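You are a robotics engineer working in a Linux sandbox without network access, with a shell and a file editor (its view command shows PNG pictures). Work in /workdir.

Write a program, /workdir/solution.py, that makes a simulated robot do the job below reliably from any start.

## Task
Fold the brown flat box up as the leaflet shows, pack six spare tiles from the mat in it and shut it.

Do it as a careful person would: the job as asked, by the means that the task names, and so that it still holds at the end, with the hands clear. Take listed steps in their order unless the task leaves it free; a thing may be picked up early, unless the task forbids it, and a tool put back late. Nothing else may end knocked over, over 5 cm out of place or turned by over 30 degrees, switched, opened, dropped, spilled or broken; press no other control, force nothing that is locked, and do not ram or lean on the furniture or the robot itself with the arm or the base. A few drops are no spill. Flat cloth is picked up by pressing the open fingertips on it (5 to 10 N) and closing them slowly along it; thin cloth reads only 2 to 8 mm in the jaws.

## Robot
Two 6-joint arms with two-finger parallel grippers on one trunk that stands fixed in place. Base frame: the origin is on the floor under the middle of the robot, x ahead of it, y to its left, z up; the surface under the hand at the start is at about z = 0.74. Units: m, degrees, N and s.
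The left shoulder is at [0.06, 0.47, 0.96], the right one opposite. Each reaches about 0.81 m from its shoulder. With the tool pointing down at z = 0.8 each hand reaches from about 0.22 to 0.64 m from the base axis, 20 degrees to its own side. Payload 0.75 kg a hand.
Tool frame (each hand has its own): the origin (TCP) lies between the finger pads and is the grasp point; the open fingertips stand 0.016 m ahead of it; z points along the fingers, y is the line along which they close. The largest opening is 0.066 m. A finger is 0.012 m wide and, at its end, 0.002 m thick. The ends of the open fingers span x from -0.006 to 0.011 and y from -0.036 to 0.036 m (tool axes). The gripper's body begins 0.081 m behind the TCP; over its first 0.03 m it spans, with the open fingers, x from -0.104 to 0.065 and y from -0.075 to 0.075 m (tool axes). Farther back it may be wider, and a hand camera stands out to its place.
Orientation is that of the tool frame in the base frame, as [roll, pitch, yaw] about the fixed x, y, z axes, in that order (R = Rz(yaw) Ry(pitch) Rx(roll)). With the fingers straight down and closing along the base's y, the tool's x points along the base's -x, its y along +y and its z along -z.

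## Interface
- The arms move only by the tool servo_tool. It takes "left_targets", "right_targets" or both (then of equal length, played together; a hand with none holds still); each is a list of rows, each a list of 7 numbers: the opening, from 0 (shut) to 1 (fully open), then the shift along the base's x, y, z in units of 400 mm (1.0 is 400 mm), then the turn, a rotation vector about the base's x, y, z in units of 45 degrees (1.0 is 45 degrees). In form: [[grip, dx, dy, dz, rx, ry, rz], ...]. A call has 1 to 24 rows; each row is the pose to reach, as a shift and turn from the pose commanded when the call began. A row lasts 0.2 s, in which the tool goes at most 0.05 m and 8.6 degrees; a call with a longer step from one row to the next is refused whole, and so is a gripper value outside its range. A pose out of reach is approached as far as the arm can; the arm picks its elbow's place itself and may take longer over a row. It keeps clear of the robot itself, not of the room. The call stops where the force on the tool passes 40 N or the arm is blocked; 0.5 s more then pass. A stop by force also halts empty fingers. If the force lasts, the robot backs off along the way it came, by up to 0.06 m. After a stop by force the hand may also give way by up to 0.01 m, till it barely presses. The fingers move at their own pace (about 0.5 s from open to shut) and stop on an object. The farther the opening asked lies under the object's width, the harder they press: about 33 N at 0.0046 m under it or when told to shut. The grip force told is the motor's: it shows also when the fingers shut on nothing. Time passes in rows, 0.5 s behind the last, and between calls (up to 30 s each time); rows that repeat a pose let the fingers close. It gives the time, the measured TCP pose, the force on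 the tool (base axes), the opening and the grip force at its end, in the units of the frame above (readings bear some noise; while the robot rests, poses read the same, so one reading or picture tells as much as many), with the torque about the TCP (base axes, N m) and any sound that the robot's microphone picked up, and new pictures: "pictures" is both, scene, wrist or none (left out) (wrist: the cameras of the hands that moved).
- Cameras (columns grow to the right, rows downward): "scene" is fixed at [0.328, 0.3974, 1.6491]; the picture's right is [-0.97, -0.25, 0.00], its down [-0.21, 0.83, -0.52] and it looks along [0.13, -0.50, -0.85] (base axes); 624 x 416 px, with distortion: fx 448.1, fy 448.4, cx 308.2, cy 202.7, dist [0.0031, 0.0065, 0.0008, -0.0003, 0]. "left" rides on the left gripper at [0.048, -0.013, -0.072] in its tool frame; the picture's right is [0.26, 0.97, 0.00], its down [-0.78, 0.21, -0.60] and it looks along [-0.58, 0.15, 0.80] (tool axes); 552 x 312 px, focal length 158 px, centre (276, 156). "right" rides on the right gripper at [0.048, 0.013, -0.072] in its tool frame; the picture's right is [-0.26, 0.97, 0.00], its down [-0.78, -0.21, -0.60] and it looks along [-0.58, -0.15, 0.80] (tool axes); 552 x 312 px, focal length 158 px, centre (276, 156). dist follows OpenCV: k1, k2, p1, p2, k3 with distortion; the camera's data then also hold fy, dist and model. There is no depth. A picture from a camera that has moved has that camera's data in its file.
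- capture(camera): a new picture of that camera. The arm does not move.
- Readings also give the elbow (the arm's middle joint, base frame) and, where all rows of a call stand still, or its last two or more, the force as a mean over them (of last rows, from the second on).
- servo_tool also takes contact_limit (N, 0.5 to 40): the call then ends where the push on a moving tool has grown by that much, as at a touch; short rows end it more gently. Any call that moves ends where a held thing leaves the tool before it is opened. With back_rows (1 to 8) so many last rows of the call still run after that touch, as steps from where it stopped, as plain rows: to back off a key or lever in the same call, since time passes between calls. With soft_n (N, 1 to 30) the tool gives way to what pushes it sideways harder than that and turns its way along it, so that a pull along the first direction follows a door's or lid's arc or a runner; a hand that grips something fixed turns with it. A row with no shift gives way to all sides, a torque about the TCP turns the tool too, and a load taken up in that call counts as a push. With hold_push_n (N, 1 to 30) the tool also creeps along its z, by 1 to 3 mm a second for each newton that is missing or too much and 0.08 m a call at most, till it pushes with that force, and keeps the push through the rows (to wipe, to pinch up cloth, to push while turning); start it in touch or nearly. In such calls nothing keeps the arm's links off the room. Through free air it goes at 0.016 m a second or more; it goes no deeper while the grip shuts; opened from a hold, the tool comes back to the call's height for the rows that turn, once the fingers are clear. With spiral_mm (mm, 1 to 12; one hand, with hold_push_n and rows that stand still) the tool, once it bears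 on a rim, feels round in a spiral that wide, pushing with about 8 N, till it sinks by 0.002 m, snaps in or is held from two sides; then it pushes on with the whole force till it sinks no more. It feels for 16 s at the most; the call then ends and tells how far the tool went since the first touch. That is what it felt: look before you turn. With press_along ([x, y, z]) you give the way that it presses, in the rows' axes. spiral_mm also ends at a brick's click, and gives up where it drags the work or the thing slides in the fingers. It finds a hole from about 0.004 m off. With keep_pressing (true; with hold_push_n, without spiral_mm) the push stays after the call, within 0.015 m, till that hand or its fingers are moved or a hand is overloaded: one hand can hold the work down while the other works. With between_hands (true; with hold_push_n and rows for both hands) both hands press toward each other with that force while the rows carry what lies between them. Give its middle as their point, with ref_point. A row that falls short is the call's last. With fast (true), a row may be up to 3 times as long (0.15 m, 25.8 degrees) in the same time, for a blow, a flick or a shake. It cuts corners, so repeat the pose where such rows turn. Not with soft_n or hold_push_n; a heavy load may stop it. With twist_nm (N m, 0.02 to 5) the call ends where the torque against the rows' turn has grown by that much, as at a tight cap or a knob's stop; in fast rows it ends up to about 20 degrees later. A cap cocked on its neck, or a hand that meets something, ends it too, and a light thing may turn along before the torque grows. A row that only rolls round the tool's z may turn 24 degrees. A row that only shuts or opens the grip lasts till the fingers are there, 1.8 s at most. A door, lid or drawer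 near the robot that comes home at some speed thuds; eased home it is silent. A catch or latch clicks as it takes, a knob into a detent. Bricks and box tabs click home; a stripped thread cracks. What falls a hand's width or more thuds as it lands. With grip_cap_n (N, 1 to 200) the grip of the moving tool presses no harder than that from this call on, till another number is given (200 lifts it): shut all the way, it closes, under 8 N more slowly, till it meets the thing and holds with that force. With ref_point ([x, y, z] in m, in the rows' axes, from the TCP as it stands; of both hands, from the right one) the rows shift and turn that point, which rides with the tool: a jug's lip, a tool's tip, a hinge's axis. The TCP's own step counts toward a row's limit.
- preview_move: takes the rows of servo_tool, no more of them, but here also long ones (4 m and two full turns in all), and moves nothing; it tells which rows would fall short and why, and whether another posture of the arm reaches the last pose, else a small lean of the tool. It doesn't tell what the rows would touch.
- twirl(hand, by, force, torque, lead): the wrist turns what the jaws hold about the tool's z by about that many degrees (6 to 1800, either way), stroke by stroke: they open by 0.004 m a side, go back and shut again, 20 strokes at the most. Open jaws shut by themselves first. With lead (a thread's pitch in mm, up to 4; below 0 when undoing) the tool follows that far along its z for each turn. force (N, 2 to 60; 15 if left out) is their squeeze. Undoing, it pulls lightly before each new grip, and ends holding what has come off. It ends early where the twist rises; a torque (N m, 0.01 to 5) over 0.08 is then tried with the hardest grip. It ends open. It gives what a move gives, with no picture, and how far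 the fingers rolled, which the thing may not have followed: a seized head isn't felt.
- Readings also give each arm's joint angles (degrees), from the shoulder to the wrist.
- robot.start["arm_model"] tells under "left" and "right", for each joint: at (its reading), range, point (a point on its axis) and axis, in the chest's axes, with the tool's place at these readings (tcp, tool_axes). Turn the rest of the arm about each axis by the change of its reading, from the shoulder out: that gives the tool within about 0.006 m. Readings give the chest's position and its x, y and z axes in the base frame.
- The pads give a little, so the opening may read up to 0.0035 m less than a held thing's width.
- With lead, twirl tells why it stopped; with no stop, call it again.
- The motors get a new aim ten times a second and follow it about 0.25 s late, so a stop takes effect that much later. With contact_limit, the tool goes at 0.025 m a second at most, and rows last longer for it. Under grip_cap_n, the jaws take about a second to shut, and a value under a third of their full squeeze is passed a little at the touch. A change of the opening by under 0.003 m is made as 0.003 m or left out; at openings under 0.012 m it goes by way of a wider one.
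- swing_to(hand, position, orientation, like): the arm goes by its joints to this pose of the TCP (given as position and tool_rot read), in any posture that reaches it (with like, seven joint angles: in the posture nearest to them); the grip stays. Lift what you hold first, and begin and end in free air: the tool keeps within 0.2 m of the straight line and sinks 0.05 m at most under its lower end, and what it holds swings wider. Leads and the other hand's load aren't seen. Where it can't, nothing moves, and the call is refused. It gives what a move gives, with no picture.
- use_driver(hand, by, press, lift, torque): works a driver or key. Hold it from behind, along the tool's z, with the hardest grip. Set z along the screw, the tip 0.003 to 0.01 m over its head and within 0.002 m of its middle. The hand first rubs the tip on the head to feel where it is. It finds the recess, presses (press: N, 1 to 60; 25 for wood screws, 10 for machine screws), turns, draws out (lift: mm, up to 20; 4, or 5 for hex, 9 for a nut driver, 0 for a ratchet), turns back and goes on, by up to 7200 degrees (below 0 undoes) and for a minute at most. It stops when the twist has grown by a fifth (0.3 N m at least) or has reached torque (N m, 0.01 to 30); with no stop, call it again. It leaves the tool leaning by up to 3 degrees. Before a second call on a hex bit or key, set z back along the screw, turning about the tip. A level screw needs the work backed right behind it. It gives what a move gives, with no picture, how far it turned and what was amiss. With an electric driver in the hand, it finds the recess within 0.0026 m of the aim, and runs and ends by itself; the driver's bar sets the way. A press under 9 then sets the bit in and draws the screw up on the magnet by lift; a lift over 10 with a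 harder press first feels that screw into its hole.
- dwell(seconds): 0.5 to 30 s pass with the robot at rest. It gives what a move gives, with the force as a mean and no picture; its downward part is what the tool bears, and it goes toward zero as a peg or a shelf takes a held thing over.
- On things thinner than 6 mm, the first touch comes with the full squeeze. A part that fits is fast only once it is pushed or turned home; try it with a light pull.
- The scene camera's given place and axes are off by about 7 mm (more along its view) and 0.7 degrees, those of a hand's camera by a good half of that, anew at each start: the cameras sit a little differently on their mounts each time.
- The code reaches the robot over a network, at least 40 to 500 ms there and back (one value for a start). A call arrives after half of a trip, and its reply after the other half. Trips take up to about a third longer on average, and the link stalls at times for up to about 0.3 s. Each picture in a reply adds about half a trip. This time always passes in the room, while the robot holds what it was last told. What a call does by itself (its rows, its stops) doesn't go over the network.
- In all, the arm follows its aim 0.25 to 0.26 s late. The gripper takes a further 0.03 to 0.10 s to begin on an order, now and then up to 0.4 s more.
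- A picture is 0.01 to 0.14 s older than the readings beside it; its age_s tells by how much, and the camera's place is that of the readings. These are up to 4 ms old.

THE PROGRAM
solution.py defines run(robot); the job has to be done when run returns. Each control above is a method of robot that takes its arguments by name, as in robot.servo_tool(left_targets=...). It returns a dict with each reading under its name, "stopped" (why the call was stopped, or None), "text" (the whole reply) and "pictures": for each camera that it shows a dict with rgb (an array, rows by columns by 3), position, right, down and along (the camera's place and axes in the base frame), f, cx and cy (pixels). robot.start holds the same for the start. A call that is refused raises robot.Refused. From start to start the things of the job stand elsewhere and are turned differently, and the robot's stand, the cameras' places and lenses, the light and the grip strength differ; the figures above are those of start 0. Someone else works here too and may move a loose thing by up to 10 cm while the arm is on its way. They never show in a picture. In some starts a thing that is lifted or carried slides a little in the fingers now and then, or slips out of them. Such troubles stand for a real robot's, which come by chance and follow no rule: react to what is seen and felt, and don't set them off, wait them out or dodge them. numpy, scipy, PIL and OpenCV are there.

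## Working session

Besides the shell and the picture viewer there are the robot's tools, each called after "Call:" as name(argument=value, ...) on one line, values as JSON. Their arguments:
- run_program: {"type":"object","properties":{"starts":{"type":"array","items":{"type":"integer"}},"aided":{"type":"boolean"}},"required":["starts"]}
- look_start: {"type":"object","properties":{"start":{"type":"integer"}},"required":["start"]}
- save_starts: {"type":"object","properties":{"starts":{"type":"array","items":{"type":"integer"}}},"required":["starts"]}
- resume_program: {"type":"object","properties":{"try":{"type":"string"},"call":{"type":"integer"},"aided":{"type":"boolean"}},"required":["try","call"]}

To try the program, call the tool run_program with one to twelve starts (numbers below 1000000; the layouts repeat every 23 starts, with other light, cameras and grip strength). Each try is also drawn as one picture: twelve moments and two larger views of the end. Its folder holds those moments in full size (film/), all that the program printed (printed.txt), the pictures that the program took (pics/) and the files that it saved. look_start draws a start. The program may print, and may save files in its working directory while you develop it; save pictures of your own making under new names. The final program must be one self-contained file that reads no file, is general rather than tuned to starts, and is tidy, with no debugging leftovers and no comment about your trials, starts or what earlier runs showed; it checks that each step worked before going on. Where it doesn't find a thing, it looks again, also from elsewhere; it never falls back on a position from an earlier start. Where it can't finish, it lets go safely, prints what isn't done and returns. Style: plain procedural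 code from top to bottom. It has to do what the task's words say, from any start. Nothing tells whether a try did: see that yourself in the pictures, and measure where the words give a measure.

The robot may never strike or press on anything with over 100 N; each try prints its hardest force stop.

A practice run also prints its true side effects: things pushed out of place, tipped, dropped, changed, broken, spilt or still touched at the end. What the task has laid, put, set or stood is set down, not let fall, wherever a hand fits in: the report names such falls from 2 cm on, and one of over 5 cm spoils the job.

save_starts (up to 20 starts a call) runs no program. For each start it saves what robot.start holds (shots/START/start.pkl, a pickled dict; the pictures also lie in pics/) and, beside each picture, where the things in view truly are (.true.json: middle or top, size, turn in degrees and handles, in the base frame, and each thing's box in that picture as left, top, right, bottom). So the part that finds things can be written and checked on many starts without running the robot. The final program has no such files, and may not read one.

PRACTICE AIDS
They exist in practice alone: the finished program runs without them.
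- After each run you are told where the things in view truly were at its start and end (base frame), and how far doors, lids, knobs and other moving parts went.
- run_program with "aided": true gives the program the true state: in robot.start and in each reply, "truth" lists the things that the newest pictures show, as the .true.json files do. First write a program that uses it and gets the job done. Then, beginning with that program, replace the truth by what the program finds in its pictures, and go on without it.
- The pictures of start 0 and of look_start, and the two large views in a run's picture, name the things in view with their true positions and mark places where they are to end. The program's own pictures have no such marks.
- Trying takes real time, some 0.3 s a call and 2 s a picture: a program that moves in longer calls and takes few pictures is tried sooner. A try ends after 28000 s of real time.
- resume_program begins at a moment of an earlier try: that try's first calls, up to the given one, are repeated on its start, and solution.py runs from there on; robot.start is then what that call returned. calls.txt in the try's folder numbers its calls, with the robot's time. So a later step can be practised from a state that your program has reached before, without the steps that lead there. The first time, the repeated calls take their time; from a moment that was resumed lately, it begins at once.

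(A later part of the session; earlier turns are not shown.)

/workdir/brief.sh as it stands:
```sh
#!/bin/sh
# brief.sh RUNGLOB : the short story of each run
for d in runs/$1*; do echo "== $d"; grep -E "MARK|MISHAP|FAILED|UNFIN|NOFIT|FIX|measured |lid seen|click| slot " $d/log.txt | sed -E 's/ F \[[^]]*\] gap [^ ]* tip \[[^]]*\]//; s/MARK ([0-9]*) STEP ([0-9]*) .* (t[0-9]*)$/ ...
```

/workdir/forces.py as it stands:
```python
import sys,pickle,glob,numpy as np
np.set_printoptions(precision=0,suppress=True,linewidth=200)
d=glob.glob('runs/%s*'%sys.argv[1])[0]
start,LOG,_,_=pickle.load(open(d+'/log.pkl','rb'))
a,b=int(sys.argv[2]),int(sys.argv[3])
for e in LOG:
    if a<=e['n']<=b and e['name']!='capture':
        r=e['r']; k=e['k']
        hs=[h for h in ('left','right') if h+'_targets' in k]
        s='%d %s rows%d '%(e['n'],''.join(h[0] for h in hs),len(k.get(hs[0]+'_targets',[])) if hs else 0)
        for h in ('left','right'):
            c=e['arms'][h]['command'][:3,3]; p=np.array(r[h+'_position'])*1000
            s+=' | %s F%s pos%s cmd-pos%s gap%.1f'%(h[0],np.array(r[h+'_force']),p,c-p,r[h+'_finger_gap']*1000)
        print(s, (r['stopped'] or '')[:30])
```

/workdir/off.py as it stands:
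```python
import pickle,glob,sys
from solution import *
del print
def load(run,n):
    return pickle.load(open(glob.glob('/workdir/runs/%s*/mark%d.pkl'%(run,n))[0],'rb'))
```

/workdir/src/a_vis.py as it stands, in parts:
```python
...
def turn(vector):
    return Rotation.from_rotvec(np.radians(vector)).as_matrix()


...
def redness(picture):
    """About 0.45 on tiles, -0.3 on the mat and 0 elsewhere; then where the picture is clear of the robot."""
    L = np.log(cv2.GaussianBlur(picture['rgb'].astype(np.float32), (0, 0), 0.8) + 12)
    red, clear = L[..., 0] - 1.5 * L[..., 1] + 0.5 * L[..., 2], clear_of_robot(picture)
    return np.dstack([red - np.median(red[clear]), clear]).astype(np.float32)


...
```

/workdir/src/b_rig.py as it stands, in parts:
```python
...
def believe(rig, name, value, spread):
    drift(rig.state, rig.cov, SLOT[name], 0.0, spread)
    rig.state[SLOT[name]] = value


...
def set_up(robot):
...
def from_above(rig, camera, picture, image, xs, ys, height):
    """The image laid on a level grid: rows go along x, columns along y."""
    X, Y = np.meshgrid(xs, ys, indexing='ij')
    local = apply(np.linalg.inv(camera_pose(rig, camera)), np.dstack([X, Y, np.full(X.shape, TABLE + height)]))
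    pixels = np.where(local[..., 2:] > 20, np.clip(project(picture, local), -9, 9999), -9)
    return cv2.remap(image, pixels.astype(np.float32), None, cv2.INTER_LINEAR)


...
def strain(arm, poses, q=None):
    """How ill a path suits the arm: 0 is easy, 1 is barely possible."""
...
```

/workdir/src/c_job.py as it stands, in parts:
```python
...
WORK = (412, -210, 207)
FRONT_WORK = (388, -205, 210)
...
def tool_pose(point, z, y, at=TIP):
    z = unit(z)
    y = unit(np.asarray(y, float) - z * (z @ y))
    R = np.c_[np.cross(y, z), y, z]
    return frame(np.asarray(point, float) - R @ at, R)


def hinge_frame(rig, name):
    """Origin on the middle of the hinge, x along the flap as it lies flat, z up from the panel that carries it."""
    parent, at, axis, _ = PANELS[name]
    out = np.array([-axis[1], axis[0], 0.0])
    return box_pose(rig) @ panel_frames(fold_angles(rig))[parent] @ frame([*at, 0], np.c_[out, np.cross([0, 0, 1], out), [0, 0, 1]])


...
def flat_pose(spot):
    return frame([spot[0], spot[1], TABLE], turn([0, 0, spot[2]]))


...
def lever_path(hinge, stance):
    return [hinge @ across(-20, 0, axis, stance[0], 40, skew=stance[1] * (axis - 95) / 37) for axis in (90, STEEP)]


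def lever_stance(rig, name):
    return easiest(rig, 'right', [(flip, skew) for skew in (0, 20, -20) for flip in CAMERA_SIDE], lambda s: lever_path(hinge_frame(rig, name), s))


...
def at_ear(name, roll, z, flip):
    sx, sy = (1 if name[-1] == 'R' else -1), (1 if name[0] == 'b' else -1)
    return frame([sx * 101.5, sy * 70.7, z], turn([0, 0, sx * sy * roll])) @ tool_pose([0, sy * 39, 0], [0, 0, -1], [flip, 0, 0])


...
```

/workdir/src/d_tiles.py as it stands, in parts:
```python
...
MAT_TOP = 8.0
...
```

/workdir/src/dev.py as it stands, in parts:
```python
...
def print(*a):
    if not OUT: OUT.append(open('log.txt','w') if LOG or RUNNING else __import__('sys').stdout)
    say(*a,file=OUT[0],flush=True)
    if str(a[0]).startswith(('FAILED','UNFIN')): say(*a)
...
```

Call:
run_program(starts=[47,54,59], aided=true)

```text
start 47: the program ran to its end; ended at 2024 s after 1197 calls; force stops 1, the hardest at 40 N; side effects: none; picture: runs/090_start47/film.png
truly, at the start (base frame, m): brown flat box middle [0.419, -0.244, 0.741], turned 141.0 degrees; spare tile middle [0.459, 0.21, 0.757], turned 0.0 degrees; brown flat box inside top [0.418, -0.245, 0.743], turned 141.0 degrees; spare tile middle [0.382, 0.118, 0.757], turned 7.0 degrees; spare tile middle [0.375, 0.203, 0.757], turned 2.0 degrees; spare tile middle [0.388, 0.033, 0.757], turned 9.0 degrees; spare tile middle [0.472, 0.04, 0.757], turned -1.0 degrees; spare tile middle [0.465, 0.125, 0.757], turned 12.0 degrees; brown flat box right side middle [0.324, -0.166, 0.741], turned to 0.0 degrees (shut 90.0, open 0.0); brown flat box right front ear middle [0.386, -0.09, 0.741], turned to -0.0 degrees (shut 90.0, open 0.0); brown flat box right back ear middle [0.263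, -0.239, 0.741], turned to 0.0 degrees (shut 90.0, open 0.0); brown flat box front wall middle [0.48, -0.17, 0.741], turned to -0.0 degrees (shut 90.0, open 0.0); brown flat box wall top middle [0.495, -0.15, 0.741], turned to -0.0 degrees (shut 90.0, open 0.0); brown flat box inner wall middle [0.511, -0.132, 0.741], turned to 0.0 degrees (shut 90.0, open 0.0); brown flat box back wall middle [0.358, -0.318, 0.741], turned to 0.0 degrees (shut 90.0, open 0.0); mat middle [0.423, 0.122, 0.744], turned 5.0 degrees
truly, at the end (base frame, m): brown flat box inside top [0.336, -0.167, 0.743], turned -144.0 degrees; brown flat box right lid wing middle [0.258, -0.225, 0.765], turned to 87.5 degrees (shut 90.0, open 0.0); brown flat box right side middle [0.252, -0.225, 0.763], turned to 89.5 degrees (shut 90.0, open 0.0); brown flat box back wall middle [0.378, -0.226, 0.763], turned to 89.4 degrees (shut 90.0, open 0.0); brown flat box lid middle [0.338, -0.17, 0.781], turned to 93.4 degrees (shut 90.0, open 0.0); mat middle [0.424, 0.122, 0.744], turned 5.0 degrees; brown flat box wall top middle [0.294, -0.108, 0.784], turned to 92.7 degrees (shut 90.0, open 0.0); brown flat box lid flap middle [0.298, -0.114, 0.761], turned to 88.3 degrees (shut 90.0, open 0.0); brown flat box inner wall middle [0.296, -0.111, 0.763], turned to 86.3 degrees (shut 90.0, open 0.0); brown flat box front wall middle [0.292, -0.105, 0.763], turned to 89.3 degrees (shut 90.0, open 0.0); brown flat box left side middle [0.418, -0.106, 0.763], turned to 89.9 degrees (shut 90.0, open 0.0)
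truly, parts that move: brown flat box right side turns from 90 (shut) to 0 (open) degrees: 0 at the start, 0 to 139.8 on the way, 89.5 at the end; brown flat box right front ear turns from 90 (shut) to 0 (open) degrees: -0 at the start, -11.2 to 157.5 on the way, 89.5 at the end; brown flat box right back ear turns from 90 (shut) to 0 (open) degrees: 0 at the start, -11.1 to 157.8 on the way, 89.6 at the end; brown flat box front wall turns from 90 (shut) to 0 (open) degrees: -0 at the start, -1.8 to 90.2 on the way, 89.3 at the end; brown flat box wall top turns from 90 (shut) to 0 (open) degrees: -0 at the start, -0.1 to 108.7 on the way, 92.7 at the end; brown flat box inner wall turns from 90 (shut) to 0 (open) degrees: 0 at the start, -4.6 to 108.4 on the way, 86.3 at the end; brown flat box back wall turns from 90 (shut) to 0 (open) degrees: 0 at the start, -0.6 to 90.6 on the way, 89.4 at the end; brown flat box lid turns from 90 (shut) to 0 (open) degrees: 0 at the start, -0.1 to 93.6 on the way, 93.4 at the end

start 54: the program ran to its end; ended at 669 s after 374 calls; force stops 0; side effects: none; picture: runs/090_start54/film.png
truly, at the start (base frame, m): brown flat box middle [0.433, -0.313, 0.741], turned -142.0 degrees; spare tile middle [0.366, 0.091, 0.757], turned 16.0 degrees; brown flat box inside top [0.434, -0.314, 0.743], turned -142.0 degrees; spare tile middle [0.386, 0.008, 0.757], turned 18.0 degrees; spare tile middle [0.468, 0.028, 0.757], turned 8.0 degrees; spare tile middle [0.428, 0.193, 0.757], turned 9.0 degrees; spare tile middle [0.346, 0.174, 0.757], turned 11.0 degrees; spare tile middle [0.448, 0.111, 0.757], turned 21.0 degrees; mat middle [0.407, 0.101, 0.744], turned 14.0 degrees; brown flat box wall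 top middle [0.359, -0.218, 0.741], turned to -0.0 degrees (shut 90.0, open 0.0); brown flat box inner wall middle [0.344, -0.199, 0.741], turned to 0.0 degrees (shut 90.0, open 0.0); brown flat box front wall middle [0.374, -0.237, 0.741], turned to -0.0 degrees (shut 90.0, open 0.0); brown flat box left front ear middle [0.47, -0.16, 0.741], turned to -0.0 degrees (shut 90.0, open 0.0); brown flat box right front ear middle [0.276, -0.312, 0.741], turned to -0.0 degrees (shut 90.0, open 0.0); brown flat box left side middle [0.53, -0.237, 0.741], turned to 0.0 degrees (shut 90.0, open 0.0); brown flat box right side middle [0.336, -0.389, 0.741], turned to 0.0 degrees (shut 90.0, open 0.0)
truly, at the end (base frame, m): brown flat box middle [0.392, -0.216, 0.742], turned -157.0 degrees; brown flat box inside top [0.392, -0.218, 0.743], turned -157.0 degrees; spare tile middle [0.386, 0.012, 0.757], turned 17.0 degrees; spare tile middle [0.467, 0.032, 0.757], turned 7.0 degrees; spare tile middle [0.447, 0.115, 0.757], turned 20.0 degrees; brown flat box right back ear middle [0.346, -0.316, 0.767], turned to 83.7 degrees (shut 90.0, open 0.0); brown flat box right lid wing middle [0.362, -0.434, 0.742], turned to 0.1 degrees (shut 90.0, open 0.0); brown flat box right side middle [0.295, -0.258, 0.763], turned to 79.3 degrees (shut 90.0, open 0.0); brown flat box back wall middle [0.429, -0.304, 0.742], turned to -0.0 degrees (shut 90.0, open 0.0); brown flat box lid middle [0.465, -0.387, 0.742], turned to 0.0 degrees (shut 90.0, open 0.0); brown flat box right front ear middle [0.29, -0.179, 0.768], turned to 82.3 degrees (shut 90.0, open 0.0); brown flat box lid flap middle [0.499, -0.466, 0.742], turned to 0.0 degrees (shut 90.0, open 0.0); mat middle [0.407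, 0.105, 0.744], turned 13.0 degrees; brown flat box left back ear middle [0.497, -0.251, 0.768], turned to 82.5 degrees (shut 90.0, open 0.0); brown flat box front wall middle [0.354, -0.128, 0.742], turned to 0.0 degrees (shut 90.0, open 0.0); brown flat box left lid wing middle [0.57, -0.345, 0.742], turned to 0.1 degrees (shut 90.0, open 0.0)
truly, parts that move: brown flat box wall top turns from 90 (shut) to 0 (open) degrees: -0 at the start, -0.2 to 0.7 on the way, -0.1 at the end; brown flat box inner wall turns from 90 (shut) to 0 (open) degrees: 0 at the start, 0 to 1.2 on the way, 0.1 at the end; brown flat box front wall turns from 90 (shut) to 0 (open) degrees: -0 at the start, -2.1 to 0.3 on the way, 0 at the end; brown flat box left front ear turns from 90 (shut) to 0 (open) degrees: -0 at the start, -4 to 158.6 on the way, 83.4 at the end; brown flat box right front ear turns from 90 (shut) to 0 (open) degrees: -0 at the start, -16.8 to 157.4 on the way, 82.3 at the end; brown flat box left side turns from 90 (shut) to 0 (open) degrees: 0 at the start, 0 to 137.8 on the way, 76.4 at the end; brown flat box right side turns from 90 (shut) to 0 (open) degrees: 0 at the start, 0 to 142.2 on the way, 79.3 at the end; brown flat box back wall turns from 90 (shut) to 0 (open) degrees: -0 at the start, -0.3 to 0.2 on the way, -0 at the end
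FAILED raising the front wall the box would not slide to its place

start 59: the program ran to its end; ended at 1832 s after 1092 calls; force stops 0; side effects: none; picture: runs/090_start59/film.png
truly, at the start (base frame, m): brown flat box middle [0.328, -0.102, 0.741], turned -62.0 degrees; spare tile middle [0.367, 0.269, 0.757], turned 7.0 degrees; brown flat box inside top [0.33, -0.101, 0.743], turned -62.0 degrees; spare tile middle [0.283, 0.269, 0.757], turned 2.0 degrees; spare tile middle [0.366, 0.184, 0.757], turned -6.0 degrees; spare tile middle [0.283, 0.354, 0.757], turned -3.0 degrees; spare tile middle [0.282, 0.184, 0.757], turned 4.0 degrees; spare tile middle [0.367, 0.354, 0.757], turned -5.0 degrees; brown flat box left back ear middle [0.354, 0.051, 0.741], turned to 0.0 degrees (shut 90.0, open 0.0); brown flat box left side middle [0.27, 0.007, 0.741], turned to 0.0 degrees (shut 90.0, open 0.0); brown flat box back wall middle [0.413, -0.057, 0.741], turned to -0.0 degrees (shut 90.0, open 0.0); brown flat box left lid wing middle [0.442, 0.086, 0.741], turned to 0.0 degrees (shut 90.0, open 0.0); mat middle [0.325, 0.269, 0.744], turned 0.0 degrees; brown flat box lid middle [0.493, -0.015, 0.741], turned to 0.0 degrees (shut 90.0, open 0.0); brown flat box left front ear middle [0.184, -0.039, 0.741], turned to -0.0 degrees (shut 90.0, open 0.0); brown flat box front wall middle [0.243, -0.147, 0.741], turned to -0.0 degrees (shut 90.0, open 0.0)
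truly, at the end (base frame, m): brown flat box inside top [0.345, -0.174, 0.743], turned -141.0 degrees; brown flat box right lid wing middle [0.27, -0.237, 0.765], turned to 87.5 degrees (shut 90.0, open 0.0); brown flat box right side middle [0.265, -0.237, 0.763], turned to 89.4 degrees (shut 90.0, open 0.0); mat middle [0.325, 0.269, 0.744], turned 0.0 degrees; brown flat box back wall middle [0.391, -0.23, 0.763], turned to 90.3 degrees (shut 90.0, open 0.0); brown flat box lid middle [0.347, -0.177, 0.781], turned to 92.4 degrees (shut 90.0, open 0.0); brown flat box wall top middle [0.3, -0.118, 0.785], turned to 90.4 degrees (shut 90.0, open 0.0); brown flat box lid flap middle [0.304, -0.123, 0.761], turned to 87.8 degrees (shut 90.0, open 0.0); brown flat box inner wall middle [0.302, -0.121, 0.763], turned to 88.7 degrees (shut 90.0, open 0.0); brown flat box front wall middle [0.298, -0.115, 0.763], turned to 89.3 degrees (shut 90.0, open 0.0); brown flat box left side middle [0.423, -0.109, 0.763], turned to 89.4 degrees (shut 90.0, open 0.0); orange work t-shirt middle [0.512, -0.668, 0.783], its own corners (two of the hem, then the upper outer ends) [[0.52, -0.762, 0.743], [0.494, -0.658, 0.742], [0.642, -0.748, 0.752], [0.453, -0.737, 0.741]], the middle of its top edge [0.544, -0.558, 0.745], 12% lying open
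truly, parts that move: brown flat box left back ear turns from 90 (shut) to 0 (open) degrees: 0 at the start, -6.8 to 155.3 on the way, 89.5 at the end; brown flat box left side turns from 90 (shut) to 0 (open) degrees: 0 at the start, 0 to 137.9 on the way, 89.4 at the end; brown flat box back wall turns from 90 (shut) to 0 (open) degrees: -0 at the start, -0.6 to 90.6 on the way, 90.3 at the end; brown flat box left lid wing turns from 90 (shut) to 0 (open) degrees: 0 at the start, 0 to 112.7 on the way, 86.8 at the end; brown flat box lid turns from 90 (shut) to 0 (open) degrees: 0 at the start, -0.1 to 92.4 on the way, 92.4 at the end; brown flat box left front ear turns from 90 (shut) to 0 (open) degrees: -0 at the start, -6.8 to 156.2 on the way, 89.5 at the end; brown flat box front wall turns from 90 (shut) to 0 (open) degrees: -0 at the start, -2.2 to 91.9 on the way, 89.3 at the end; brown flat box right front ear turns from 90 (shut) to 0 (open) degrees: -0 at the start, -14.7 to 157.9 on the way, 89.5 at the end
```

```bash
cd /workdir; ./brief.sh 090 60
```

```text
== runs/090_start47
|#0 @0 t0
#1 @18 t21|43 t66 measured sideR 31 (1 looks) sideR=30(31)|66 t104 measured sideR 76 (1 looks) sideR=75(76)|96 t151 measured sideR 81 (3 looks) sideR=80(81)
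#2 @96 t151|call 128 stopped in row 5 (right hand): the held thing left |135 t216 measured sideL 21 (1 looks) sideL=22(21)|157 t256 measured sideL 79 (1 looks) sideL=78(79)
#3 @157 t256|187 t323 measured bearR 83 (2 looks) |FIX 204 fearR 83 -3|207 t363 measured fearR 84 (3 looks) fearR=83(84) sideR=81(8
#4 @211 t373|239 t426 measured bearL 83 (2 looks) bearL=84(83) sideL=78(7|251 t454 measured fearL 80 (1 looks) sideL=78(80) fearL=82(8
#5 @255 t462|291 t526 measured rim 17 (1 looks) inner=-1(10) rim=18(8)|311 t559 measured rim 33 (1 looks) inner=1(14) rim=32(19)
#6 @353 t610
#7 @366 t634|call 430 stopped in row 2 (left hand): the held thing left t|call 433 stopped in row 3 (right hand): the held thing left 
#8 @443 t736|call 451 heard: click, click
#9 @452 t749|FIX 488 wingR 39 11|FIX 490 wingR 39 10|490 t818 measured wingR 10 (2 looks) wingR=39(10)|FIX 494 wingR 39 10|call 507 stopped in row 3 (right hand): the force on the too|FIX 514 wingR 62 32|522 t863 measured wingR 62 (3 looks) wingR=62(62)
#10 @522 t863|562 t932 measured wingL 32 (1 looks) wingL=34(32)|584 t970 measured wingL 62 (2 looks) wingL=61(62)
#11 @584 t970|FIX 612 tuck 33 -3|615 t1027 measured tuck 35 (2 looks) tuck=33(35)|FIX 639 tuck 67 2|642 t1076 measured tuck 61 (3 looks) tuck=67(61)|FIX 663 tuck 89 -1|FIX 665 tuck 89 -3|FIX 667 tuck 89 18|667 t1124 measured tuck 18 (3 looks) tuck=89(18)|FIX 671 tuck 89 16|FIX box 671 [  7.2 -23.6] -0.5451766383453105 (32, 0.5297333|FIX 687 tuck 94 84|691 t1169 measured tuck 87 (2 looks) tuck=94(87)
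#12 @691 t1169|742 slot (54, 40, 1) seen [54. 40.]|780 slot (-54, 40, 1) seen [-54.  42.]|820 slot (0, 42, 0) seen [ 1. 42.]|856 slot (58, -18, 0) seen [ 57. -17.]|call 886 stopped in row 5 (right hand): the held thing left |MISHAP 886 stopped in row 5 (right hand): the held thing lef|MISHAP 926 the right hand cannot reach the work|972 slot (0, -18, 0) seen [  2. -21.]|1008 slot (-58, -18, 0) seen [-66. -18.]
#13 @1012 t1720|FIX 1048 tuck 79 103|MISHAP 1048 the back wall would not rise|1067 t1836 lid seen 3 -2 back=0(3)|FIX 1097 wingR 62 74|FIX 1183 tuck 88 72|1183 t1993 lid seen 90 88 lid=93(88)|1190 t2013 lid seen 90 89 tuck=88(88)|MARK 1190 t2013|MARK 1197 end|
== runs/090_start54
|#0 @0 t0
#1 @16 t20|56 t98 measured sideR 31 (1 looks) sideR=32(31)|FIX 78 sideR 79 67|82 t139 measured sideR 79 (2 looks) fearR=-4(0) sideR=79(79)
#2 @82 t139|125 t209 measured sideL 28 (1 looks) sideL=23(28)|148 t250 measured sideL 79 (1 looks) sideL=77(79)
#3 @148 t250|188 t327 measured bearR 81 (2 looks) bearR=84(81) sideR=79(7|208 t367 measured fearR 81 (2 looks) fearR=82(81) sideR=79(7
#4 @212 t377|249 t450 measured bearL 82 (1 looks) sideL=77(78) bearL=83(8|263 t480 measured fearL 80 (1 looks) sideL=77(82) fearL=84(8
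#5 @266 t487|MISHAP 293 the box would not slide to its place|MISHAP 331 the box would not slide to its place|MISHAP 368 the box would not slide to its place|FAILED raising the front wall the box would not slide to its|MARK 368 t656|MARK 374 end|
== runs/090_start59
|#0 @0 t0
#1 @20 t24|53 t85 measured sideR 31 (1 looks) sideR=29(31)|FIX 75 sideR 76 1|75 t125 measured sideR 75 (2 looks) sideR=76(75)|93 t157 measured sideR 75 (1 looks) sideR=79(75)|FIX 116 sideR 82 1|FIX 120 sideR 82 12|120 t200 measured sideR 3 (3 looks) fearR=-3(0) sideR=82(3) |FIX 123 sideR 82 4|FIX 144 sideR 82 3|FIX 148 sideR 82 14|148 t252 measured sideR 83 (3 looks) fearR=-2(0) sideR=82(83
#2 @148 t252|184 t320 measured sideL 26 (1 looks) sideL=24(26)|206 t359 measured sideL 77 (1 looks) sideL=77(77)
#3 @206 t359|FIX 235 bearR 83 5|FIX 239 bearR 83 3|239 t426 measured bearR 79 (3 looks) bearR=83(79) sideR=82(8|252 t454 measured fearR 83 (1 looks) fearR=83(83) sideR=82(8
#4 @255 t463|283 t512 measured bearL 82 (2 looks) sideL=77(78) bearL=82(8|296 t540 measured fearL 81 (1 looks) sideL=77(80) fearL=82(8
#5 @300 t548|336 t609 measured rim 18 (1 looks) inner=-1(8) rim=19(10)|356 t643 measured rim 33 (1 looks) inner=0(10) rim=32(24)
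#6 @402 t700
#7 @414 t723|call 475 stopped in row 2 (left hand): the held thing left t
#8 @488 t816|call 495 heard: click, click
#9 @496 t827|528 t891 measured wingR 35 (1 looks) wingR=37(35)|545 t917 measured wingR 72 (1 looks) wingR=72(72)
#10 @545 t917|581 t982 measured wingL 19 (1 looks) wingL=22(19)|605 t1024 measured wingL 60 (2 looks) wingL=60(60)
#11 @605 t1024|633 t1078 measured tuck 36 (1 looks) tuck=35(36)|FIX 652 tuck 69 -15|FIX 655 tuck 69 6|FIX 657 tuck 69 12|657 t1122 measured tuck 12 (3 looks) tuck=69(12)|FIX 662 tuck 69 13|FIX 682 tuck 75 1|FIX 687 tuck 75 0|687 t1171 measured tuck -0 (3 looks) tuck=75(-0)|FIX 691 tuck 75 0|FIX 709 tuck 75 12|FIX 712 tuck 75 27|FIX 715 tuck 75 67|715 t1219 measured tuck 5 (3 looks) tuck=75(5)|FIX 720 tuck 75 7|FIX 738 tuck 77 -6|FIX 741 tuck 77 25|FIX 743 tuck 77 15|743 t1267 measured tuck 68 (3 looks) tuck=77(68)
#12 @743 t1267|791 slot (54, 40, 1) seen [55. 42.]|820 slot (-54, 40, 1) seen [-52.  39.]|852 slot (0, 42, 0) seen [ 2. 41.]|885 slot (58, -18, 0) seen [ 56. -20.]|921 slot (0, -18, 0) seen [ -0. -19.]|958 slot (-58, -18, 0) seen [-62. -18.]
#13 @963 t1646|FIX 1082 tuck 88 76|1082 t1804 lid seen 91 87 tuck=88(76) lid=92(87)|FIX 1087 tuck 88 75|1087 t1822 lid seen 90 87 |MARK 1087 t1822|MARK 1092 end|
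```

```bash
cd /workdir; awk '/STEP 5/{f=1} f' runs/090_start54/log.txt | cut -c1-150 | head -20; python3 forces.py 090_start54 267 293 | sed 's/| l F[^|]*//' | cut -c1-120
```

```text
MARK 266 STEP 5 raising the front wall t487
276 t503 moved F [ 0  0 -3] gap 61.5/0 tip [105  -3  70]  box[-3 -1]-1 t0
285 t516 moved F [ 1  1 -2] gap 62.6/0 tip [100  -2  70]  box[-3  0]-1 t0
293 t529 moved F [ 0  0 -4] gap 61.5/0 tip [104  -3  69]  box[-3 -2]-1 t0
MISHAP 293 the box would not slide to its place
312 t566 moved F [ 0 -1 -2] gap 61.5/0 tip [106  -5  71] fearL=84(81) box[-4 -1]-1 t0
322 t581 moved F [ 1  0 -3] gap 61.5/0 tip [107  -4  71]  box[-4 -1]+0 t0
331 t594 moved F [ 0  0 -3] gap 61.5/0 tip [106  -5  71]  box[-5 -2]+0 t0
MISHAP 331 the box would not slide to its place
352 t632 moved F [ 1  0 -3] gap 61.5/0 tip [104  -4  70]  box[-4 -1]+0 t0
358 t642 moved F [-1 -1 -2] gap 61.9/0 tip [106  -2  68]  box[-4 -2]-1 t0
368 t656 moved F [ 0  0 -4] gap 62.6/0 tip [103  -2  71]  box[-4 -2]-1 t0
MISHAP 368 the box would not slide to its place
FAILED raising the front wall the box would not slide to its place
MARK 368 t656
MARK 374 end
267 r rows14  | r F[ 3.  3. -1.] pos[ 324. -255.  827.] cmd-pos[2. 3. 4.] gap61.9 
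268 r rows1  | r F[-2. -3.  1.] pos[ 322. -253.  824.] cmd-pos[ 2.  3. -5.] gap61.9 
269 r rows1  | r F[-0. -0. -2.] pos[ 324. -252.  824.] cmd-pos[6. 4. 6.] gap61.9 
271 r rows4  | r F[1. 0. 2.] pos[ 321. -257.  770.] cmd-pos[ 0. -0. -7.] gap61.9 
272 r rows1  | r F[-3. -2.  2.] pos[ 322. -256.  770.] cmd-pos[ 2.  3. -5.] gap61.9 
273 r rows6  | r F[ 1.  1. -0.] pos[ 320. -256.  769.] cmd-pos[3. 4. 3.] gap2.0 
274 r rows3  | r F[4. 1. 1.] pos[ 299. -258.  770.] cmd-pos[2. 6. 4.] gap2.7 
275 r rows8  | r F[ 0. -0. -3.] pos[ 296. -256.  826.] cmd-pos[5. 5. 6.] gap61.5 
277 r rows2  | r F[-3. -2.  2.] pos[ 300. -258.  825.] cmd-pos[ 4.  3. -5.] gap61.5 
279 r rows4  | r F[-0.  1.  2.] pos[ 300. -257.  770.] cmd-pos[-1.  0. -8.] gap61.5 
280 r rows1  | r F[ 3.  2. -3.] pos[ 299. -256.  769.] cmd-pos[4. 4. 4.] gap61.5 
281 r rows1  | r F[ 1.  2. -3.] pos[ 299. -258.  770.] cmd-pos[3. 1. 4.] gap61.5 
282 r rows6  | r F[ 3.  2. -0.] pos[ 298. -260.  771.] cmd-pos[4. 4. 3.] gap2.0 
283 r rows2  | r F[ 2. -1. -0.] pos[ 298. -260.  771.] cmd-pos[2. 5. 3.] gap2.7 
284 r rows8  | r F[-0. -1. -2.] pos[ 299. -256.  825.] cmd-pos[3. 4. 6.] gap62.6 
287 r rows4  | r F[2. 0. 1.] pos[ 300. -260.  768.] cmd-pos[-2. -1. -7.] gap62.6 
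288 r rows1  | r F[ 2.  2. -4.] pos[ 296. -259.  770.] cmd-pos[2. 4. 4.] gap62.6 
289 r rows1  | r F[-2. -0.  2.] pos[ 296. -259.  770.] cmd-pos[ 5.  2. -4.] gap62.6 
290 r rows6  | r F[-3. -2.  2.] pos[ 299. -258.  771.] cmd-pos[ 2.  2. -5.] gap2.0 
291 r rows2  | r F[-2. -3.  3.] pos[ 299. -258.  771.] cmd-pos[-0.  3. -6.] gap2.7 
292 r rows8  | r F[-0.  0. -4.] pos[ 297. -255.  824.] cmd-pos[5. 4. 7.] gap61.5 
```

View /workdir/runs/090_start54/film.png

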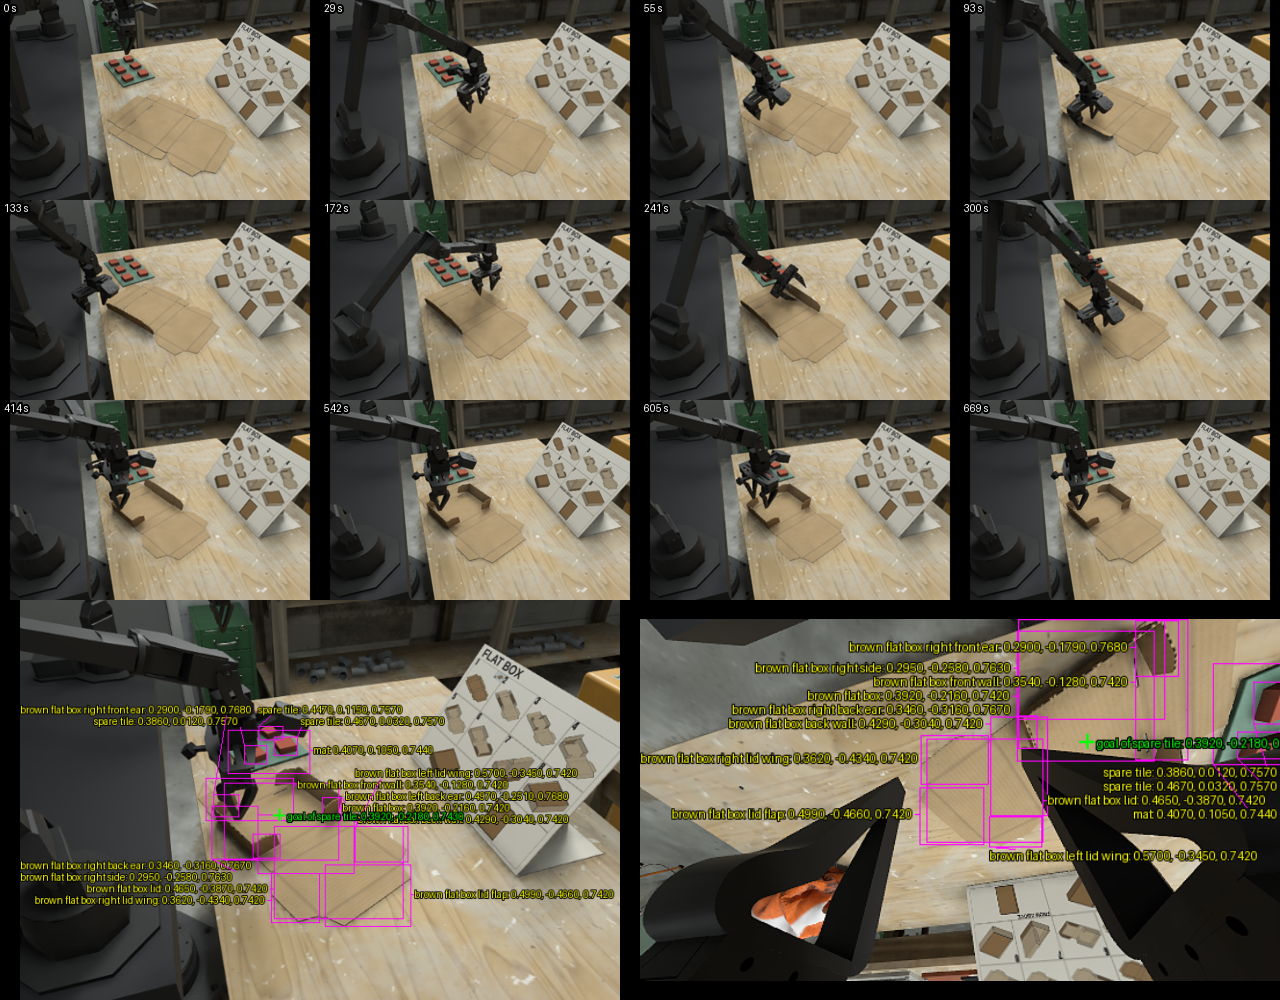

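```bash
cd /workdir && sed -n 75,257p src/a_vis.py; cat > t2.py <<'E'
from off import *
import json,types
from PIL import Image
for s in range(23):
    st=pickle.load(open('shots/%d/start.pkl'%s,'rb')); rig=set_up(types.SimpleNamespace(start=st))
    T=json.load(open(glob.glob('shots/%d/pics/*scene.true.json'%s)[0])); T=T if isinstance(T,list) else T.get('things',T)
    m=[t for t in T if t['name']=='mat'][0]
    c=np.array(m['centre'][:2])*1000; a=np.radians(m['yaw']); sz=np.array(m['size'][:2])*500
    d=lambda g: np.linalg.norm(np.maximum(np.abs(np.array([[np.cos(a),np.sin(a)],[-np.sin(a),np.cos(a)]])@(np.array(g[:2])-c))-sz,0))
    p=st['pictures']['scene']; xs,ys=np.arange(200,640,4.),np.arange(-250,150,4.)
    top=from_above(rig,'scene',p,redness(p),xs,ys,MAT_TOP); g=cv2.erode((top[...,0]*top[...,1]<-.13).astype(np.uint8),np.ones((2,2)))
    P=np.argwhere(g)*4+(200,-250)
    print(s,c.round(),m['yaw'],sz*2,round(d(WORK)),round(d(FRONT_WORK)),'seen',len(P) and round(np.linalg.norm(P-WORK[:2],axis=1).min()),len(P))
E
python3 t2.py
```

```text
        corners = np.array(outline, float)
        for a, b in zip(corners, np.roll(corners, -1, 0)):
            size = np.linalg.norm(b - a)
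            count = int(round(size / length))
            for k in range(count):
                middle = a + (b - a) * (k + 0.5) / count
                if any(on_hinge(c, middle) for c in PANELS if PANELS[c][0] == name):
                    continue
                way = (b - a) / size
                rows.append([index, on_hinge(name, middle), *middle, *way, 0.4 * size / count])
    return np.array(rows)


PIECES = build_pieces()


def project(picture, local):
    """Pixels of points given in the camera's frame."""
    depth = np.maximum(local[..., 2], 1e-3)
    x, y = local[..., 0] / depth, local[..., 1] / depth
    if picture.get('dist') is not None:
        k1, k2, p1, p2, k3 = picture['dist']
        r = np.minimum(x * x + y * y, 2.0)
        s = 1 + k1 * r + k2 * r * r + k3 * r ** 3
        x, y = x * s + 2 * p1 * x * y + p2 * (r + 2 * x * x), y * s + p1 * (r + 2 * y * y) + 2 * p2 * x * y
    return np.stack([picture['cx'] + picture['f'] * x, picture['cy'] + picture.get('fy', picture['f']) * y], -1) - 0.5


def camera_frame(picture):
    axes = Rotation.from_matrix(np.c_[picture['right'], picture['down'], picture['along']]).as_matrix()
    return frame(np.array(picture['position']) / MM, axes)


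def clear_of_robot(picture):
    """Where the picture shows something other than the black robot."""
    soft = cv2.GaussianBlur(picture['rgb'].astype(np.float32), (0, 0), 1.2) + 3
    grey, warmth = soft.mean(2), np.log(soft[..., 0] / soft[..., 2])
    dark = (grey < 0.45 * np.percentile(grey, 85)) & (warmth < min(np.median(warmth[grey < np.percentile(grey, 12)]), 0.45) + 0.2)
    block = np.ones((7, 7), np.uint8)
    return cv2.dilate(cv2.morphologyEx(dark.astype(np.uint8), cv2.MORPH_OPEN, block), block) == 0


def redness(picture):
    """About 0.45 on tiles, -0.3 on the mat and 0 elsewhere; then where the picture is clear of the robot."""
    L = np.log(cv2.GaussianBlur(picture['rgb'].astype(np.float32), (0, 0), 0.8) + 12)
    red, clear = L[..., 0] - 1.5 * L[..., 1] + 0.5 * L[..., 2], clear_of_robot(picture)
    return np.dstack([red - np.median(red[clear]), clear]).astype(np.float32)


def prepare(picture):
    """Log colours, then where neither the robot nor a tile is in the way."""
    red = redness(picture)
    tiles = cv2.morphologyEx((red[..., 0] > 0.25).astype(np.uint8), cv2.MORPH_OPEN, np.ones((3, 3), np.uint8))
    return np.dstack([np.log(picture['rgb'] + 10.0), red[..., 1] * (cv2.dilate(tiles, np.ones((7, 7), np.uint8)) == 0)]).astype(np.float32)


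def hidden(points, eye, frames):
    """Which points (box frame) lie behind a panel as seen from the eye."""
    out = np.zeros(len(points), bool)
    for name, T in frames.items():
        back = np.linalg.inv(T)
        p, e = apply(back, points), apply(back, eye)
        crossing = (p[:, 2] * e[2] < 0) & (np.abs(p[:, 2]) > 2.2)
        hit = p[:, :2] + (e[:2] - p[:, :2]) * (p[:, 2] / np.where(crossing, p[:, 2] - e[2], 1))[:, None]
        corners = np.array(PANELS[name][3], float)
        ways = np.roll(corners, -1, 0) - corners
        ways /= np.linalg.norm(ways, axis=1)[:, None]
        inside = ways[:, 0] * (hit[:, None, 1] - corners[:, 1]) - ways[:, 1] * (hit[:, None, 0] - corners[:, 0])
        out |= crossing & (inside > -2).all(1)
    return out


def piece_places(frames):
    """Each piece's middle, its way and its panel's normal in the box frame."""
    T = np.array([frames[n] for n in NAMES])[PIECES[:, 0].astype(int)]
    return np.einsum('nij,nj->ni', T[:, :3, :2], PIECES[:, 2:4]) + T[:, :3, 3], np.einsum('nij,nj->ni', T[:, :3, :2], PIECES[:, 4:6]), T[:, :3, 2]


def line_evidence(picture, image, view, angles, panels, reach):
    """For each visible piece of a crease or edge: how much the picture looks like it, at offsets across it."""
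    frames = panel_frames(angles)
    eye = np.linalg.inv(view)[:3, 3]
    index, crease, flat = PIECES[:, 0].astype(int), PIECES[:, 1] > 0, np.pad(PIECES[:, 2:4], ((0, 0), (0, 1)))
    middle, way, up = piece_places(frames)
    outward = np.cross(way, up)
    sight = eye - middle
    distance = np.linalg.norm(sight, axis=1)
    sight /= distance[:, None]
    facing = np.sign((sight * up).sum(1))
    pixels = lambda p: project(picture, apply(view, p))
    centre = pixels(middle)
    along = pixels(middle + way) - centre
    across = along[:, ::-1] * (1, -1) / np.maximum(np.linalg.norm(along, axis=1), 1e-9)[:, None]
    spread = ((pixels(middle + outward) - centre) * across).sum(1)
    across *= np.where(spread < 0, -1, 1)[:, None]
    spread = np.abs(spread)
    rim = np.abs(((pixels(middle + up) - centre) * across).sum(1)) * THICK * ((sight * outward).sum(1) > 0)
    band = ~crease & (rim > 0.8)
    flat[:, 2] = np.where(band, 0, facing * THICK / 2)
    middle = middle + up * flat[:, 2:]
    centre = pixels(middle)
    depth = apply(view, middle)[:, 2]
    height, width = image.shape[:2]
    keep = ((depth > 15) & (centre[:, 0] > 3) & (centre[:, 0] < width - 4) & (centre[:, 1] > 3) & (centre[:, 1] < height - 4)
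            & ~hidden(middle, eye, frames) & np.isin(NAMES, panels)[index] & (band | (spread > 0.25)))
    step = np.maximum(0.5, 0.5 * picture['f'] / np.maximum(depth, 15))
    half = int(reach / 0.5) + 12
    offsets = np.arange(-half, half + 1)
    grid = (centre[keep, None, None] + along[keep, None, None] * (PIECES[keep, 6, None] * np.linspace(-1, 1, 9))[:, None, :, None]
            + across[keep, None, None] * (step[keep, None] * offsets)[:, :, None, None]).astype(np.float32)
    if not keep.any():
        return None
    strips = cv2.remap(image, grid.reshape(len(grid), -1, 2), None, cv2.INTER_LINEAR).reshape(len(grid), -1, 9, 4)
    bent = np.array([abs(angles.get(n, 0)) > 12 for n in NAMES])[index]
    scores = []
    for samples, is_crease, is_bent, is_band, px, wide, thick in zip(strips, crease[keep], bent[keep], band[keep], step[keep], spread[keep], rim[keep]):
        strip, grain = samples.mean(1), samples[..., :3].mean(2).std(1)
        grey = strip[:, :3].mean(1)
        sigma = max(0.9 / px, 1.0)
        score = np.linalg.norm(gaussian_filter1d(strip[:, :3], sigma, axis=0, order=1), axis=1) * sigma / 0.08
        if is_crease:
            sigma = max(1.9 * wide, 1.0) / px
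            score = np.maximum(gaussian_filter1d(grey, sigma, order=2, truncate=6) * sigma ** 2 / 0.02, is_bent * 0.6 * score)
        elif is_band:
            sigma = max(0.5 * thick, 0.8) / px
            score = gaussian_filter1d(grey - 1.5 * grain, sigma, order=2, truncate=6) * sigma ** 2 / 0.1
        seen = cv2.erode(strip[:, 3:], np.ones((2 * int(2 * sigma) + 1, 1), np.uint8))[:, 0] > 0.99
        score = np.maximum(score, 0)
        scores.append(np.where(seen, score / np.sqrt(1 + score ** 2), np.nan))
    return dict(index=index[keep], flat=flat[keep], centre=centre[keep], across=across[keep], step=step[keep],
                score=np.array(scores), offsets=offsets, crease=crease[keep], band=band[keep])


def piece_offsets(picture, view, angles, found):
    frames = panel_frames(angles)
    T = np.array([view @ frames[n] for n in NAMES])[found['index']]
    local = np.einsum('nij,nj->ni', T[:, :3, :3], found['flat']) + T[:, :3, 3]
    return ((project(picture, local) - found['centre']) * found['across']).sum(1) / found['step']


def fit_lines(picture, image, model, panels, covariance, reach=24.0):
    """The parameters (prior: zero mean, this covariance) at which model(parameters) = (view, angles) suits the picture best."""
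    count = len(covariance)
    prior = np.linalg.inv(covariance)
    x = np.zeros(count)
    rng = np.random.default_rng(0)
    for stage, span in enumerate((reach, min(reach, 10.0), 4.0)):
        found = line_evidence(picture, image, *model(x), panels, span)
        if found is None:
            return None
        steps = 0.02 * np.sqrt(np.diag(covariance))
        J = np.array([piece_offsets(picture, *model(x + e), found) / e.sum() for e in np.diag(steps)]).T
        offsets, seen = found['offsets'], ~np.isnan(found['score'])
        score = np.where(seen, found['score'], 0.15)
        rows = np.arange(len(J))
        tries = np.zeros((1, count))
        for blur in ((7, 5, 3, 2), (4, 2.5, 1.5), (1.5, 1))[stage]:
            smooth = gaussian_filter1d(score, blur, axis=1, mode='constant', cval=0.15)
            smooth = smooth - gaussian_filter1d(score, 3 * blur + 4, axis=1, mode='constant', cval=0.15) * 0.7
            local = np.linalg.inv(prior + J.T @ J / len(J) * count / (2.0 * blur) ** 2)
            if stage == 0 and len(tries) == 1:
                tries = rng.multivariate_normal(-x, 1.5 * covariance, 4000)
            for _ in range(3):
                tries = np.vstack([tries, tries[rng.integers(len(tries), size=1200)]
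                                   + rng.multivariate_normal(np.zeros(count), local, 1200) * rng.uniform(0.2, 1, (1200, 1))])
                at = np.clip(np.rint(tries @ J.T).astype(int) - offsets[0], 0, len(offsets) - 1)
                value = smooth[rows, at].sum(1) - 0.12 * np.einsum('ni,ij,nj->n', tries + x, prior, tries + x)
                tries = tries[np.argsort(-value)[:40 if stage == 0 else 12]]
        dx = tries[0]
        if stage == 2:
            for width in (3, 2.5, 2, 2):
                belief = np.where(seen, score, 0) ** 4 * np.exp(-0.5 * ((offsets - (J @ dx)[:, None]) / width) ** 2)
                mass = belief.sum(1)
                peak = (belief * offsets).sum(1) / (mass + 1e-9)
                weight = mass / (mass + 0.15) / 1.5 ** 2
                information = (J.T * weight) @ J
                dx = np.linalg.solve(prior + information, (J.T * weight) @ peak - prior @ x)
        x = x + dx
    at = np.clip(np.rint(J @ dx).astype(int) - offsets[0], 0, len(offsets) - 1)
    usable = seen[rows, at]
    return dict(x=x, information=information, spread=np.linalg.inv(prior + information), used=int(usable.sum()),
                quality=float(score[rows, at][usable].mean()) if usable.any() else 0.0, found=found, hit=np.where(usable, score[rows, at], np.nan),
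                residual=(peak - J @ dx), weight=weight)
0 [448. 131.] -11.0 [170. 260.] 212 211 seen 283 166
1 [423. 122.] 5.0 [170. 260.] 200 193 seen 181 716
2 [414. 111.] 148.0 [170. 260.] 166 163 seen 192 645
3 [382. 115.] -38.0 [170. 260.] 176 166 seen 162 770
4 [395. 141.] 131.0 [170. 260.] 210 200 seen 213 720Traceback (most recent call last):
  File "/workdir/t2.py", line 7, in <module>
    m=[t for t in T if t['name']=='mat'][0]
      ~~~~~~~~~~~~~~~~~~~~~~~~~~~~~~~~~~^^^
IndexError: list index out of range
```

```bash
cd /workdir && cat > t2.py <<'E'
from off import *
import json,types
o=[]
for s in range(23):
    st=pickle.load(open('shots/%d/start.pkl'%s,'rb')); rig=set_up(types.SimpleNamespace(start=st))
    T=[]
    for f in glob.glob('shots/%d/pics/*.true.json'%s):
        t=json.load(open(f)); T+=t if isinstance(t,list) else t.get('things',t)
    m=[t for t in T if t['name']=='mat']
    p=st['pictures']['scene']; xs,ys=np.arange(200,640,4.),np.arange(-250,250,4.)
    top=from_above(rig,'scene',p,redness(p),xs,ys,MAT_TOP); g=cv2.erode((top[...,0]*top[...,1]<-.13).astype(np.uint8),np.ones((2,2)))
    P=np.argwhere(g)*4+(200,-250)
    im=from_above(rig,'scene',p,p['rgb'],np.arange(200,640,2.),np.arange(-350,250,2.),MAT_TOP).copy()
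    for q in P: im[int(q[0]-200)//2,int(q[1]+350)//2]=(255,0,255)
    cv2.circle(im,((350-210)//2,(412-200)//2),95,(0,0,255)); cv2.putText(im,str(s),(3,18),0,.6,(255,0,0),2); o.append(im[...,::-1])
    if not m: print(s,'no mat'); continue
    m=m[0]; c=np.array(m['centre'][:2])*1000; a=np.radians(m['yaw']); sz=np.array(m['size'][:2])*500
    d=lambda g: np.linalg.norm(np.maximum(np.abs(np.array([[np.cos(a),np.sin(a)],[-np.sin(a),np.cos(a)]])@(np.array(g[:2])-c))-sz,0))
    print(s,c.round(),m['yaw'],round(d(WORK)),round(d(FRONT_WORK)),'seen',len(P) and round(np.linalg.norm(P-WORK[:2],axis=1).min()),len(P))
o.append(o[0]*0); cv2.imwrite('v/a.png',np.vstack([np.hstack(o[i:i+6]) for i in range(0,24,6)]))
rig=load('090_start54',148)
for y in (-210,-230,-250,-270):
    B=flat_pose((412,y,207)); along=turn([38,0,0])@[0,0,-1]
    print(y,[round(min(strain(rig.arms['left'],[B@tool_pose([x,-148,3],along,c)]) for c in ([1,0,0],[-1,0,0],[0,1,0],[0,-1,0])),2) for x in (-75,45)],
      [round(min(strain(rig.arms['right'],[B@at_ear(n,r,25,f) for r in np.linspace(0,163,5)]) for f in (1,-1)),2) for n in ('bearR','fearR','bearL','fearL')],end=' ')
    for spot,names in (((412,y,207),('sideR','sideL')),((388,y,210),('rim',))):
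        believe(rig,'box',[spot[0],spot[1],740,0,0,spot[2]],.1)
        print([(lever_stance(rig,n),round(strain(rig.arms['right'],lever_path(hinge_frame(rig,n),lever_stance(rig,n))),2)) for n in names],end=' ')
    print()
E
python3 t2.py | sed 's/np.float64//g'
```

```text
0 [448. 131.] -11.0 212 211 seen 283 712
1 [423. 122.] 5.0 200 193 seen 181 962
2 [414. 111.] 148.0 166 163 seen 192 897
3 [382. 115.] -38.0 176 166 seen 162 861
4 [395. 141.] 131.0 210 200 seen 213 1239
5 no mat
6 [382. 170.] 172.0 242 241 seen 244 1091
7 no mat
8 [407. 101.] 14.0 173 162 seen 180 638
9 [412. 132.] -47.0 195 187 seen 199 1000
10 [414. 195.] -160.0 256 249 seen 260 853
11 [386. 130.] -34.0 187 180 seen 196 825
12 [414. 125.] -84.0 248 240 seen 246 1216
13 no mat
14 [411. 218.] 168.0 288 289 seen 270 708
15 [420. 206.] 175.0 285 282 seen 299 711
16 no mat
17 [463. 188.] 135.0 247 245 seen 262 882
18 [372. 246.] 3.0 327 321 seen 328 513
19 [397. 247.] 102.0 365 355 seen 378 505
20 [396. 245.] 112.0 344 332 seen 354 631
21 [452. 179.] 84.0 306 304 seen 303 1075
22 [425. 193.] 2.0 272 266 seen 268 779
-210 [(0.29), (0.28)] [(0.19), (0.19), (0.28), (0.4)] [((1, 0), (0.29)), ((1, 20), (0.63))] [((-1, -20), (0.32))] 
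-230 [(0.32), (0.32)] [(0.19), (0.19), (0.26), (0.33)] [((1, 0), (0.29)), ((1, 20), (0.68))] [((-1, -20), (0.34))] 
-250 [(0.38), (0.38)] [(0.19), (0.19), (0.25), (0.28)] [((1, 0), (0.29)), ((1, 20), (0.74))] [((-1, -20), (0.35))] 
-270 [(0.48), (0.49)] [(0.19), (0.19), (0.24), (0.25)] [((1, 0), (0.29)), ((1, 20), (0.81))] [((-1, -20), (0.36))] 
```

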